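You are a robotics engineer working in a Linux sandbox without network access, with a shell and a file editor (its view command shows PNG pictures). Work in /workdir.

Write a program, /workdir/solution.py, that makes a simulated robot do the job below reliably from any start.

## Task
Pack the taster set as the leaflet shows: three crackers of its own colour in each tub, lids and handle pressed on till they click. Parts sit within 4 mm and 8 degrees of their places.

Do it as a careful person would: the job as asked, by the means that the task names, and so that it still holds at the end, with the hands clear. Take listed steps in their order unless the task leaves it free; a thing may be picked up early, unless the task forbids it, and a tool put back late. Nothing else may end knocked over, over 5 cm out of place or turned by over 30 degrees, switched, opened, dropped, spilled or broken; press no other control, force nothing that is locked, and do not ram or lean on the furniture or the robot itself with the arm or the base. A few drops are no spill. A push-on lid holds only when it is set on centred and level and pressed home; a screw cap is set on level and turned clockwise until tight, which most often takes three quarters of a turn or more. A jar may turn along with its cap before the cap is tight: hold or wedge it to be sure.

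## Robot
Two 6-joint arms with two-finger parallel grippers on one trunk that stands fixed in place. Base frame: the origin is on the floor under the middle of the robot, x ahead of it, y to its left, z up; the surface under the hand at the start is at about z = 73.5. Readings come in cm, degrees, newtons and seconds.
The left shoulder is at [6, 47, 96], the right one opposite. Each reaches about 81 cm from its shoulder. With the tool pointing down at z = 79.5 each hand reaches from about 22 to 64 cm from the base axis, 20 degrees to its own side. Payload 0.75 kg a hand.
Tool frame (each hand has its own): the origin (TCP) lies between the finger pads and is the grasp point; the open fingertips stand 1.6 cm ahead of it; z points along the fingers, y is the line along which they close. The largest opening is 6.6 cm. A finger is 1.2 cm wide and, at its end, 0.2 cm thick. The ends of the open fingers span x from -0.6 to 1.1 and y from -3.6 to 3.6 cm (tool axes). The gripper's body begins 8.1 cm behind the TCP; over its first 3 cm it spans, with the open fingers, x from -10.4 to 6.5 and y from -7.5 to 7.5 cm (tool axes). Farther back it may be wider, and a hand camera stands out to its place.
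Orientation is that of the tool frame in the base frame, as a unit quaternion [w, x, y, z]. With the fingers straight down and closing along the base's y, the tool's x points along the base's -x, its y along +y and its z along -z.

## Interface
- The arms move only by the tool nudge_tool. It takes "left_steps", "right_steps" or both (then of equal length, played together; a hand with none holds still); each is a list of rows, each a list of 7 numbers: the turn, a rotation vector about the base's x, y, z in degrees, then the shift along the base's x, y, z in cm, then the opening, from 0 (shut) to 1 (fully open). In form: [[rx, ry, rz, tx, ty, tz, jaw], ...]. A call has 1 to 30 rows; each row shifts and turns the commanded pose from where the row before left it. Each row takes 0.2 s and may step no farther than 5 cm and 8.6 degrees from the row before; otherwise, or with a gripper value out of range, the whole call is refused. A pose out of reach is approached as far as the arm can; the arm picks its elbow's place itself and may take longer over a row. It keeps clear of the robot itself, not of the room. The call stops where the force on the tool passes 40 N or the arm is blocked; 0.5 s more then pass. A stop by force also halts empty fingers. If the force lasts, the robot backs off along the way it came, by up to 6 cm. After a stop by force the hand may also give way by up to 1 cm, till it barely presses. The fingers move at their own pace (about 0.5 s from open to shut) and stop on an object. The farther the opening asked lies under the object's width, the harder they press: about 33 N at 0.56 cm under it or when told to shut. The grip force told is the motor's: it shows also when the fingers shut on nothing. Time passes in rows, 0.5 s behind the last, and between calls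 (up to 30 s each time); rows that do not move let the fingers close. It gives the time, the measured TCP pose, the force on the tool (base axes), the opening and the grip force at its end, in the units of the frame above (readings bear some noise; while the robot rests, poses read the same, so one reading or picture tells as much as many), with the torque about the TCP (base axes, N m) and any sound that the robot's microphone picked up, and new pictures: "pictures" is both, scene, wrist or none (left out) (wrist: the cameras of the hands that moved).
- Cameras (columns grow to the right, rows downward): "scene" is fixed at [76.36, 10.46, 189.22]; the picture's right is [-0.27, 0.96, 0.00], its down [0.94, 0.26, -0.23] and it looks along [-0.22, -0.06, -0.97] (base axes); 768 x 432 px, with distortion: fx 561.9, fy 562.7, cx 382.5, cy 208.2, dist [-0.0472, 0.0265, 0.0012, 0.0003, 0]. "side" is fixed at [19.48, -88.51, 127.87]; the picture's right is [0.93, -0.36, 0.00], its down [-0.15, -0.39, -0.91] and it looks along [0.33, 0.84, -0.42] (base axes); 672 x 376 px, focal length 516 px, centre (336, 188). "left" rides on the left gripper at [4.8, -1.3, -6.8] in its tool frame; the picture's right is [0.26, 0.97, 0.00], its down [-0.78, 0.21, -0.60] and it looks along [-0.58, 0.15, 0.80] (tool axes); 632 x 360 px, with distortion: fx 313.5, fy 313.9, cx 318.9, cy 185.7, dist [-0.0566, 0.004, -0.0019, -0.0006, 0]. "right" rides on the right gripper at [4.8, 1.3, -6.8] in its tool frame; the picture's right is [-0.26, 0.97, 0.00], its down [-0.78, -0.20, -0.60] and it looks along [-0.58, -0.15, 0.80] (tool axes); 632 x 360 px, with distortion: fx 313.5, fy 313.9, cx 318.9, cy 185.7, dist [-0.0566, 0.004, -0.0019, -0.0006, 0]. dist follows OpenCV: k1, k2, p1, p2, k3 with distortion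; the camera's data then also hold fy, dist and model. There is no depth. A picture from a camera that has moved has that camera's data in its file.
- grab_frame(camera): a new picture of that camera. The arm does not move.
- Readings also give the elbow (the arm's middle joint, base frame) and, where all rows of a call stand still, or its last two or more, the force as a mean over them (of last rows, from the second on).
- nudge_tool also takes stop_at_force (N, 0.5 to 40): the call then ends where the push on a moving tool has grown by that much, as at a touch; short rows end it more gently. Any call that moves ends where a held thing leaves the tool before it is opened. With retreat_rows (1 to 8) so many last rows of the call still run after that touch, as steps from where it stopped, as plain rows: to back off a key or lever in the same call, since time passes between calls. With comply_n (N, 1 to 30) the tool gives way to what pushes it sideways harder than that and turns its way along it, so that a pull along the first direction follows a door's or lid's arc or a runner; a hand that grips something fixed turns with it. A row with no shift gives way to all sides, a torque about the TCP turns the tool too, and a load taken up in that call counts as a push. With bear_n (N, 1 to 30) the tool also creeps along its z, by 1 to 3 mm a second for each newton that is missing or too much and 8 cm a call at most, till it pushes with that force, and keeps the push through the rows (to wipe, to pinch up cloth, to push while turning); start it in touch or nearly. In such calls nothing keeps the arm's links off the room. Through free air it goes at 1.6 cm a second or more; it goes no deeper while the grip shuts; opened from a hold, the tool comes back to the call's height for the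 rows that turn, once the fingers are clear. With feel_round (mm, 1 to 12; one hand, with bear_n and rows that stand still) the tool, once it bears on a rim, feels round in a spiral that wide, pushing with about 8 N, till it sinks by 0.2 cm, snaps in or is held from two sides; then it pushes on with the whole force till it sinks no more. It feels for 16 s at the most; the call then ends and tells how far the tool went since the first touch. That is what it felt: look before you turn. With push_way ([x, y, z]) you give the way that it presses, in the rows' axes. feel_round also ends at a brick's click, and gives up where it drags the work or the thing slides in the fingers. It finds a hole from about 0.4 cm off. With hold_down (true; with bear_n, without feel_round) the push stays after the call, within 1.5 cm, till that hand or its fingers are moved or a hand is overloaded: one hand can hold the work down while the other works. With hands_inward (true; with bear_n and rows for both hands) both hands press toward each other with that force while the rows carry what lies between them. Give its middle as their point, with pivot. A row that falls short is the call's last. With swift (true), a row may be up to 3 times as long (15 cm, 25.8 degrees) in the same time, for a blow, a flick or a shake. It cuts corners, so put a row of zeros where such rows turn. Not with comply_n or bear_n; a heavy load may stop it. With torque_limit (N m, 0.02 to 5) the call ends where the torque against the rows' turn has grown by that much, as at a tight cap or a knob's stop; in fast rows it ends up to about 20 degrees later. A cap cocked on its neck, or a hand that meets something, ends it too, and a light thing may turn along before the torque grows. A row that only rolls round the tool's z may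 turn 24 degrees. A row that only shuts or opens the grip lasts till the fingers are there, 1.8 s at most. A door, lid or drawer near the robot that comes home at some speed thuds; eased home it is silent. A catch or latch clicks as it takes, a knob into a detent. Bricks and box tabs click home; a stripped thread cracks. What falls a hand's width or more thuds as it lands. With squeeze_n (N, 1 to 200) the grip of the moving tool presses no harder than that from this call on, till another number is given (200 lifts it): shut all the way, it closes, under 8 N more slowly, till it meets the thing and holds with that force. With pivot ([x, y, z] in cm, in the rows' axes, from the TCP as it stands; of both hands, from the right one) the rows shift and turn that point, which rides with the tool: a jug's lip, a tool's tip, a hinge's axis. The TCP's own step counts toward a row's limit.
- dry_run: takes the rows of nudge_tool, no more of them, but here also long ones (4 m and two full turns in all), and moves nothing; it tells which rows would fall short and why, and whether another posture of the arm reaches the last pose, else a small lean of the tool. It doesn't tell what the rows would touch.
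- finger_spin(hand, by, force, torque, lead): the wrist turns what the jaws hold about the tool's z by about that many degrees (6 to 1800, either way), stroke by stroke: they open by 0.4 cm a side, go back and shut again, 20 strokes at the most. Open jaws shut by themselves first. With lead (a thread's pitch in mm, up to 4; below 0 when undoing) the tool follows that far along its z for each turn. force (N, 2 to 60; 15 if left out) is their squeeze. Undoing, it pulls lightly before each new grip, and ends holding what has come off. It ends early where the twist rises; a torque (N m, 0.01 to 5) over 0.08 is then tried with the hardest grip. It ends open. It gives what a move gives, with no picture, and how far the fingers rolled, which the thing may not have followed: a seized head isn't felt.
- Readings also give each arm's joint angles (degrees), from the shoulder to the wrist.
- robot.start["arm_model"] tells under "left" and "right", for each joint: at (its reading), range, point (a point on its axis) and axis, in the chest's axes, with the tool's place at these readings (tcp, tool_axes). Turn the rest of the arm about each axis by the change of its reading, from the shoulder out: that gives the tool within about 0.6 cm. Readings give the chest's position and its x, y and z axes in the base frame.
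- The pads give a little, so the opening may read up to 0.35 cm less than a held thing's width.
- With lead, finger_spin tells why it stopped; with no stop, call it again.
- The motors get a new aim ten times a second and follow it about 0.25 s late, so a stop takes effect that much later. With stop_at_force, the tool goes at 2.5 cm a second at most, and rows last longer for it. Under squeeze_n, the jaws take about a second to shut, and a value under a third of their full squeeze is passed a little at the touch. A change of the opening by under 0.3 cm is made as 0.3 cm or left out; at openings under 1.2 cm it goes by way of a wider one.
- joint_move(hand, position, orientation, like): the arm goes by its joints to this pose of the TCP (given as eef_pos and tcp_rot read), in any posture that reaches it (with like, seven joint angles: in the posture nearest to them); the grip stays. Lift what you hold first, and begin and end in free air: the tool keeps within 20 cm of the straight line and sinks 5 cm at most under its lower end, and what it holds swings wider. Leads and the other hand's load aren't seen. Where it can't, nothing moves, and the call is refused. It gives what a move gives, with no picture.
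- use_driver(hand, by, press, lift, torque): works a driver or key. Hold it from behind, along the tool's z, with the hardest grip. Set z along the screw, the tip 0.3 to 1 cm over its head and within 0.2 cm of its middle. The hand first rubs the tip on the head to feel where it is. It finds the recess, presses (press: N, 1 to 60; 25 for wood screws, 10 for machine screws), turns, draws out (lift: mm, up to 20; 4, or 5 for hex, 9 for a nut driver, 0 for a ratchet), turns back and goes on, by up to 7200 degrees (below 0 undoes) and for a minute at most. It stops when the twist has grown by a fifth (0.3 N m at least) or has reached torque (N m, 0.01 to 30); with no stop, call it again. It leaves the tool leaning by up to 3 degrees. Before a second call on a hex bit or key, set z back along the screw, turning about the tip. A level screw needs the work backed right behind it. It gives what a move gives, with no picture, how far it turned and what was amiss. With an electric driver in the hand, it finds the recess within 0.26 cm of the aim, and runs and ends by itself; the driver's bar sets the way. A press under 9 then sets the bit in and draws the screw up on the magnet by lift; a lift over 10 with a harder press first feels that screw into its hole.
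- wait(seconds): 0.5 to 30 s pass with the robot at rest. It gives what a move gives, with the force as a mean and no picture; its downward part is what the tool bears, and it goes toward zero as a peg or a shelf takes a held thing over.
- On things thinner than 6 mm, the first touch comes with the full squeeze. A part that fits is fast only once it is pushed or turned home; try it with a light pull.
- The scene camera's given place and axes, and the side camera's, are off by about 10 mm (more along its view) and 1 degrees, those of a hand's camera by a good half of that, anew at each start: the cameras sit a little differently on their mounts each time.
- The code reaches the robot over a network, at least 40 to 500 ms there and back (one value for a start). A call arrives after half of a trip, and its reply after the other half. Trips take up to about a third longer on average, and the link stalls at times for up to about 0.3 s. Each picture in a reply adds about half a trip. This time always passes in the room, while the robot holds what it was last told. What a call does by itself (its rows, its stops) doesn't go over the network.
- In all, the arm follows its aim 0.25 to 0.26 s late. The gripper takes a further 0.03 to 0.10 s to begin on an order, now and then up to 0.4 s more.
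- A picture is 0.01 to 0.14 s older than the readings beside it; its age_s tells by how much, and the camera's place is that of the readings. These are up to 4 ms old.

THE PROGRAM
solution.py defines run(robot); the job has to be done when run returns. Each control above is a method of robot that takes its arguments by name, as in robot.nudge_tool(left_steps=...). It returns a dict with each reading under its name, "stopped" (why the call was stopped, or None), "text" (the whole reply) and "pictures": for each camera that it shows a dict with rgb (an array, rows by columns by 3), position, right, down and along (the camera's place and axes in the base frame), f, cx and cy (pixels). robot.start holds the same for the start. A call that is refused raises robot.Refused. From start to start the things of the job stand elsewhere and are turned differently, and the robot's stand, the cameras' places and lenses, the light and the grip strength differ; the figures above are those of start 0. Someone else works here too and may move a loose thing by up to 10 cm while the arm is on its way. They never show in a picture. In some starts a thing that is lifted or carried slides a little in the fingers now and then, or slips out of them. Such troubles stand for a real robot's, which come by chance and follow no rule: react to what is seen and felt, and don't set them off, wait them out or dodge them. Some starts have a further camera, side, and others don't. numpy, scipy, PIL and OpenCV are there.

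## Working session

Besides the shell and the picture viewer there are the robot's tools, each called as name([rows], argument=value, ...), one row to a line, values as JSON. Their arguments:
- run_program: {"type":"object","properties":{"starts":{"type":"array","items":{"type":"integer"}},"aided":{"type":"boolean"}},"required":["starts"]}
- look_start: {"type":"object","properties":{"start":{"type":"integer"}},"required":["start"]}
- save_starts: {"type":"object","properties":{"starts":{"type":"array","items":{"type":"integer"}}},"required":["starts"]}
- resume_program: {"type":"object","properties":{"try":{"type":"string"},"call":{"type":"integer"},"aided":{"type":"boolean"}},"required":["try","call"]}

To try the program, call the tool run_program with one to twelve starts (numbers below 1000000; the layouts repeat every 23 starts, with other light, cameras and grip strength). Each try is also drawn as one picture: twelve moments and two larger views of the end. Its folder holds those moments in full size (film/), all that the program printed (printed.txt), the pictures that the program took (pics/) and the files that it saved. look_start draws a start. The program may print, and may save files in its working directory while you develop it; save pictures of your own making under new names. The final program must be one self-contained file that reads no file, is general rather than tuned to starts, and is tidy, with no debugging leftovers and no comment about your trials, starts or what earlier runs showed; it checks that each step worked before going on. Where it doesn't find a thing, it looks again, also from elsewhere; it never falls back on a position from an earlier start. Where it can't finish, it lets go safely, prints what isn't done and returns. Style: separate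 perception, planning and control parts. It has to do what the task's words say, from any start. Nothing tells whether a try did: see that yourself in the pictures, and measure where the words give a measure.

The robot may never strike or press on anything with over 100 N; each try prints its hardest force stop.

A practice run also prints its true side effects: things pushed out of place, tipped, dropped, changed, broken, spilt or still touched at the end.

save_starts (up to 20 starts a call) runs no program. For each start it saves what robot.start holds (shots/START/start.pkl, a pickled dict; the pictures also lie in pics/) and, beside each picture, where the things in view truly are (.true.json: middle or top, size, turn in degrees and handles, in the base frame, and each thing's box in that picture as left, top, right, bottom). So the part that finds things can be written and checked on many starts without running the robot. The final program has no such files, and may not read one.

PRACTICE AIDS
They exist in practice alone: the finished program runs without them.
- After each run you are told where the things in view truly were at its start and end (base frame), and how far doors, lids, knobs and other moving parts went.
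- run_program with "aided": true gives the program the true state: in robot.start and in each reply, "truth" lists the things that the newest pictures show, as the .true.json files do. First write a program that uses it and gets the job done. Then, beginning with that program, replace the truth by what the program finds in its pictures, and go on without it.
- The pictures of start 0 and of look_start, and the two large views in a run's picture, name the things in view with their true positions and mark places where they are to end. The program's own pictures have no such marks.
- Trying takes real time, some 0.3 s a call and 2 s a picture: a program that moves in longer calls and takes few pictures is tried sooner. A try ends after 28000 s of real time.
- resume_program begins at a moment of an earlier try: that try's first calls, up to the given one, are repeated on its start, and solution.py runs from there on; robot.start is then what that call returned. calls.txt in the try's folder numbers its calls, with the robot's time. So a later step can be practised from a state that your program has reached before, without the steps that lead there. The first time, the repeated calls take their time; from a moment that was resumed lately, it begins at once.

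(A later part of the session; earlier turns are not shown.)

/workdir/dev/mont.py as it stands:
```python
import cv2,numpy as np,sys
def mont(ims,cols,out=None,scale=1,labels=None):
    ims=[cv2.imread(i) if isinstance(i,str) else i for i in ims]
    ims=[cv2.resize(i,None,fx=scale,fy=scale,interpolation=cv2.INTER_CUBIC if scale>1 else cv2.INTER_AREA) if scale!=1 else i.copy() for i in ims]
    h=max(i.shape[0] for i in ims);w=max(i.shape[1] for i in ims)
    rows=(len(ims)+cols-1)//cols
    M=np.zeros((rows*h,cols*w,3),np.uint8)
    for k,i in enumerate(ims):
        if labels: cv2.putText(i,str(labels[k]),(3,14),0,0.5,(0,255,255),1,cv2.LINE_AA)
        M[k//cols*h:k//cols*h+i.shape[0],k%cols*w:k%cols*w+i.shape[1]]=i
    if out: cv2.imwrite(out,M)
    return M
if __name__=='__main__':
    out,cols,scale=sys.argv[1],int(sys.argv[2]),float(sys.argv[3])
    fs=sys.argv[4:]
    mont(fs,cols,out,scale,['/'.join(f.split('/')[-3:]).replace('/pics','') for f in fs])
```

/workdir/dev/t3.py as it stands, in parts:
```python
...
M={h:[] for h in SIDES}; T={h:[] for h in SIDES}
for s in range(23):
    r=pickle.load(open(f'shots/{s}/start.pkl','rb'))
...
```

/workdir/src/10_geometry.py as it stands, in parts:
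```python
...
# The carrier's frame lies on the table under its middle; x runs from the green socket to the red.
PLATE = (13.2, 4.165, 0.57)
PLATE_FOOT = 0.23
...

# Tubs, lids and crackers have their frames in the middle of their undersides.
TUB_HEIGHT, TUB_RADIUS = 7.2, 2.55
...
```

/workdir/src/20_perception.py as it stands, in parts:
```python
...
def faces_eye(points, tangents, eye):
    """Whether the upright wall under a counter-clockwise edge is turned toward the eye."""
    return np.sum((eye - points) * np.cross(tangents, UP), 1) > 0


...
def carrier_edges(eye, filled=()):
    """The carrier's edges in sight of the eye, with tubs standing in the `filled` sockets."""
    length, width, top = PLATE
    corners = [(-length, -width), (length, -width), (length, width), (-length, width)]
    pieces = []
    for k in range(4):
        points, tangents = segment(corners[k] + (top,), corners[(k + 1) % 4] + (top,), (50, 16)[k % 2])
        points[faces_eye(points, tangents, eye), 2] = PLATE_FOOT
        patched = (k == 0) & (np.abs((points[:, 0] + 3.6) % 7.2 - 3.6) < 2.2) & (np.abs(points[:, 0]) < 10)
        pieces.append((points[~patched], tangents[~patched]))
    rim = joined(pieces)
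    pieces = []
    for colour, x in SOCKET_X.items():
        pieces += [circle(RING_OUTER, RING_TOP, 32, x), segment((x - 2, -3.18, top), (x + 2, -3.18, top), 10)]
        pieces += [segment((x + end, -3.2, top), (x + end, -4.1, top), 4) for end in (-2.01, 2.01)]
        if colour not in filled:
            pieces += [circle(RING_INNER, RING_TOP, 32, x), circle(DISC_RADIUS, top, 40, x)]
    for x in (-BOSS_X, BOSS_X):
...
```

View /workdir/v/a.png

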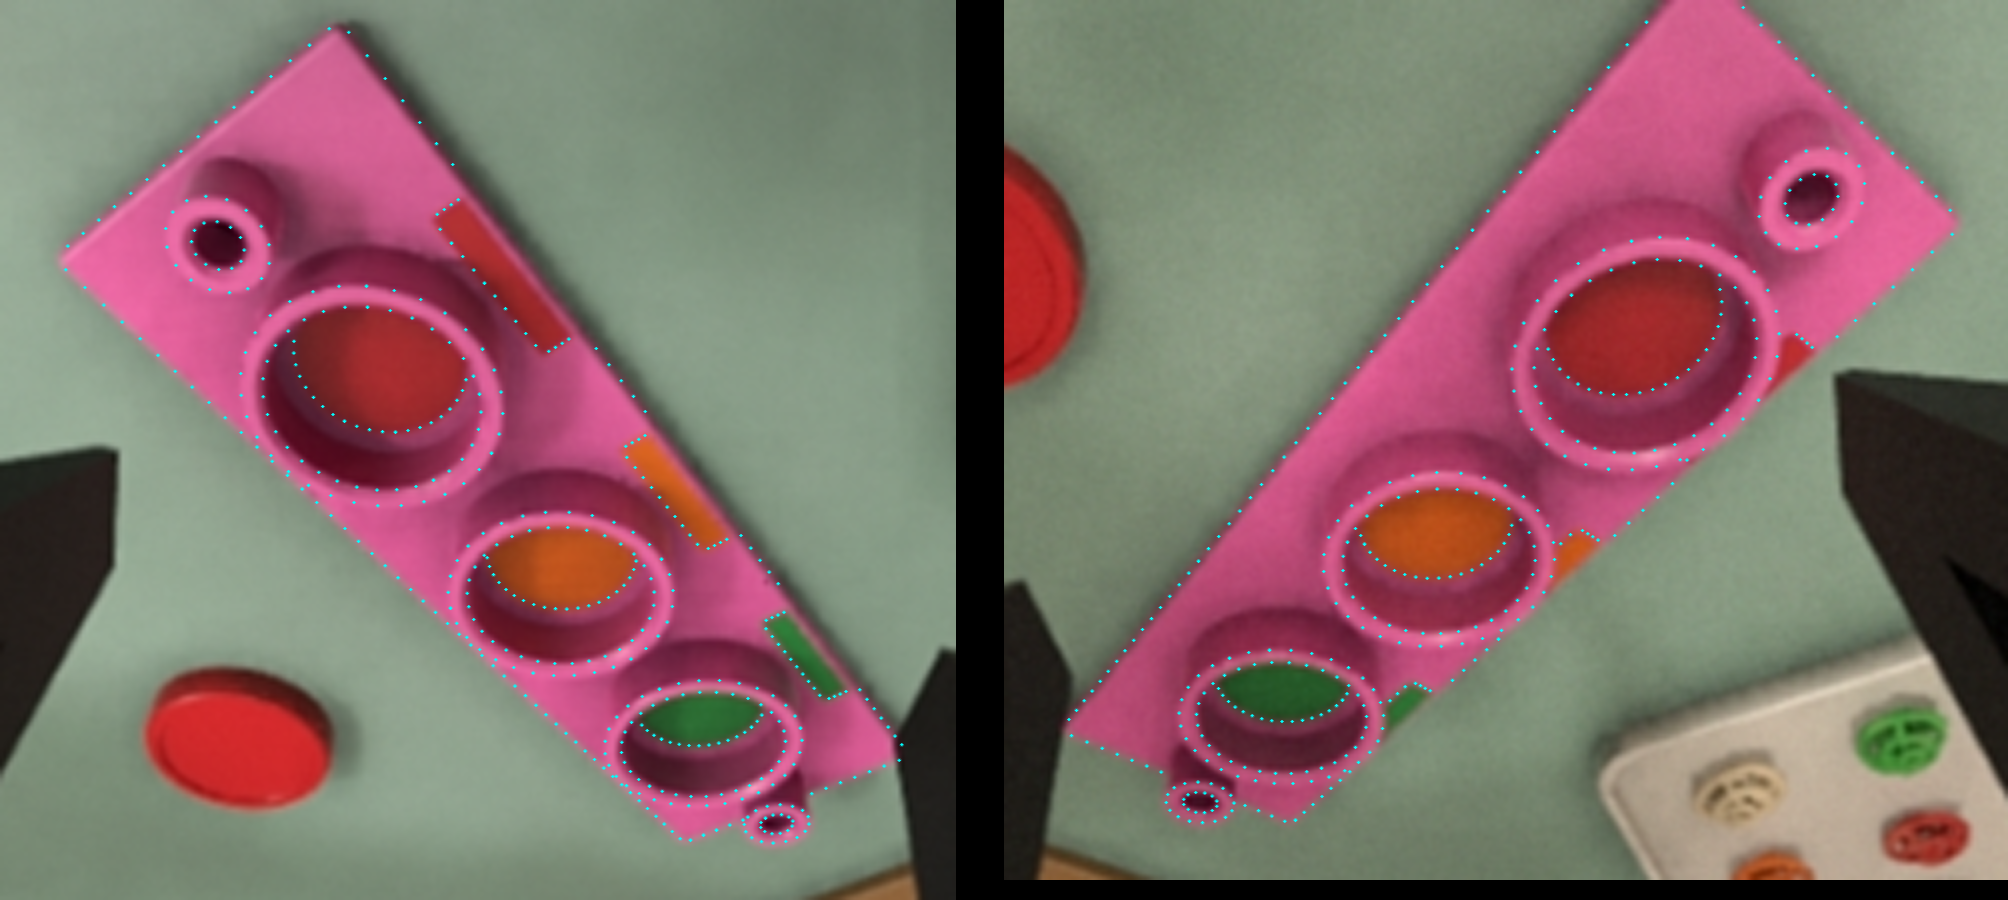

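```bash
cd /workdir; python - <<'E'
p='src/10_geometry.py'; s=open(p).read()
a=s.index("PLATE = ("); b=s.index("# Tubs, lids and crackers have")
s=s[:a]+'''PLATE = (13.2, 4.16, 0.7)
PLATE_FOOT = 0.35
SOCKET_X = {"green": -7.23, "orange": 0.0, "red": 7.23}
RING_OUTER, RING_INNER, RING_TOP = 2.896, 2.414, 2.4
DISC_RADIUS = 2.0
BOSS_X, BOSS_OUTER, BOSS_INNER, BOSS_TOP = 11.85, 1.034, 0.52, 2.44

'''+s[b:]
open(p,'w').write(s)
E
sed -i 's/^for s in range(23):/for s in range(0):/; s/^for h in SIDES: print(h,np.mean.*//' dev/t3.py; python dev/t3.py
cp src/20_perception.py /tmp/p.bak
python - <<'E'
p='src/20_perception.py'; s=open(p).read()
s=s.replace("        points[faces_eye(points, tangents, eye), 2] = PLATE_FOOT\n","").replace("        pieces.append((points[~patched], tangents[~patched]))","        keep = ~patched & ~faces_eye(points, tangents, eye)\n        pieces.append((points[keep], tangents[keep]))")
open(p,'w').write(s)
E
echo; python dev/t3.py
```

```text
[0.52 0.74 0.42 0.3  0.42 0.37] [-0.    0.01  0.12  0.33  0.14 -0.02] 10
car err [-0.02  0.32  0.    0.    0.    0.65]
left [-1.23  0.15 -0.18  4.    0.72 -0.38] [ 0.   -0.01 -0.03  0.06  0.08  0.  ]
right [ 0.96  0.46 -0.25 -2.06 -0.19  2.45] [ 0.   -0.01 -0.06 -0.32  0.11  0.  ]
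[0.84 0.69 0.54 0.52 0.58 0.39] [0.   0.01 0.06 0.26 0.1  0.11] 42
car err [-0.04  0.19  0.    0.    0.    0.47]
left [-1.3   0.39 -0.37  3.99  0.78 -0.32] [ 0.   -0.01 -0.04 -0.31  0.08 -0.  ]
right [ 0.99  0.38  0.01 -2.16  0.04  2.63] [ 0.   -0.   -0.15 -0.17  0.11 -0.  ]
[0.73 0.4  0.51 0.58 0.56 0.25] [-0.02  0.03  0.03  0.17  0.16  0.05] 11
car err [-0.15  0.2   0.    0.    0.    0.46]
left [-1.37  0.3  -0.33  3.93  0.87 -0.31] [ 0.   -0.   -0.04 -0.17  0.06 -0.  ]
right [ 1.13  0.41 -0.13 -2.25  0.04  2.9 ] [ 0.   -0.02 -0.05 -0.12 -0.15 -0.  ]
[1.59 1.69 1.   0.78 1.22 0.91] [ 0.   -0.02  0.12 -0.54 -0.26 -0.12] 42
car err [ 0.31 -0.07  0.    0.    0.   -0.66]
left [-0.71 -0.32  0.55  1.59 -1.99 -1.06] [ 0.   -0.01  0.01 -0.32 -0.02  0.  ]
right [-0.16 -0.09  0.09  0.17  0.28 -1.9 ] [ 0.    0.   -0.1  -0.01 -0.25  0.  ]
[0.71 0.9  0.6  0.71 1.37 1.32] [ 0.01  0.12  0.09 -0.69 -0.32 -0.25] 10
car err [ 0.31 -0.04  0.    0.    0.   -0.8 ]
left [-0.58 -0.42  0.79  1.49 -2.   -0.77] [ 0.   -0.01 -0.01 -0.19 -0.52 -0.  ]
right [-0.06  0.09 -0.58  0.04  0.52 -1.65] [ 0.    0.01 -0.04 -0.34  0.21  0.  ]

[0.47 0.72 0.43 0.29 0.41 0.31] [-0.01  0.01  0.14  0.33  0.12 -0.01] 10
car err [-0.01  0.32  0.    0.    0.    0.64]
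left [-1.24  0.14 -0.18  4.    0.72 -0.38] [ 0.   -0.01 -0.03  0.09  0.09  0.  ]
right [ 0.96  0.47 -0.3  -2.06 -0.16  2.42] [ 0.   -0.01 -0.05 -0.3   0.12  0.  ]
[0.82 0.61 0.5  0.49 0.57 0.33] [ 0.01 -0.    0.05  0.28  0.05  0.12] 40
car err [-0.03  0.23  0.    0.    0.    0.5 ]
left [-1.28  0.32 -0.33  3.99  0.75 -0.32] [ 0.   -0.01 -0.04 -0.26  0.11 -0.  ]
right [ 0.98  0.4  -0.08 -2.14 -0.01  2.56] [ 0.   -0.   -0.13 -0.22  0.22 -0.  ]
[0.73 0.3  0.38 0.57 0.55 0.23] [0.01 0.02 0.05 0.24 0.17 0.08] 9
car err [-0.16  0.21  0.    0.    0.    0.48]
left [-1.39  0.23 -0.25  3.94  0.81 -0.36] [ 0.   -0.   -0.04 -0.13  0.08 -0.  ]
right [ 1.14  0.31 -0.11 -2.18 -0.02  2.84] [ 0.   -0.01 -0.04 -0.26 -0.06 -0.  ]
[1.59 1.64 0.98 0.71 1.15 0.8 ] [ 0.04 -0.04  0.15 -0.49 -0.36 -0.13] 42
car err [ 0.3  -0.07  0.    0.    0.   -0.67]
left [-0.71 -0.36  0.58  1.58 -2.   -1.05] [ 0.   -0.01  0.01 -0.24  0.04  0.  ]
right [-0.14 -0.17  0.11  0.14  0.25 -1.86] [ 0.    0.01 -0.09  0.   -0.21  0.  ]
[0.68 0.89 0.56 0.6  1.36 1.16] [ 0.02  0.12  0.08 -0.66 -0.44 -0.22] 10
car err [ 0.28 -0.04  0.    0.    0.   -0.81]
left [-0.61 -0.52  0.9   1.49 -2.04 -0.78] [ 0.   -0.01 -0.01 -0.1  -0.47 -0.  ]
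right [-0.01  0.04 -0.54  0.02  0.52 -1.6 ] [ 0.    0.01 -0.04 -0.32  0.19  0.  ]
```

```bash
cd /workdir; sed -i '/^PLATE_FOOT/d' src/10_geometry.py; python dev/t4.py | grep '^n'; python dev/t5.py | grep '^n'; head -8 runs/011_start15/calls.txt; python - <<'E'
import sys; sys.path.insert(0,'dev')
from mont import mont
import cv2,glob
ims=[];lab=[]
for s in range(0,23,2):
    ims.append(cv2.imread(glob.glob(f'shots/{s}/pics/*scene.png')[0])); lab.append(str(s))
mont(ims,3,'v/a.png',.85,lab)
E
```

```text
n 818 med 0.13 g [2.513, 7.067, 2.452, 4.849, 6.011, 2.51, 2.144, 0.073, 2.277] +- [0.01 0.04 0.02 0.05 0.05 0.02 0.02 0.06 0.02] D [ 0.13  0.18  0.    0.    0.   -0.  ]
n 260 med 0.11 g [2.848, -0.001, 2.815, 1.141] +- [0.02 0.01 0.01 0.04] D [-0.01  0.18 -0.    0.   -0.    0.  ]
n 1822 med 0.13 g [11.847, 0.458, 12.14, 2.277, 4.2, 0.554, 0.623, 13.471, 2.422, 0.815, 0.163] +- [0.01 0.   0.02 0.04 0.01 0.04 0.02 0.02 0.03 0.04 0.05] D [-0.06 -0.03  0.    0.02 -0.07 -0.01]
1 1.7 s joint_move
2 3.5 s joint_move
3 3.5 s grab_frame
4 6.7 s nudge_tool
5 8.5 s nudge_tool
6 10.9 s nudge_tool
7 13.4 s nudge_tool
8 16.2 s nudge_tool
```

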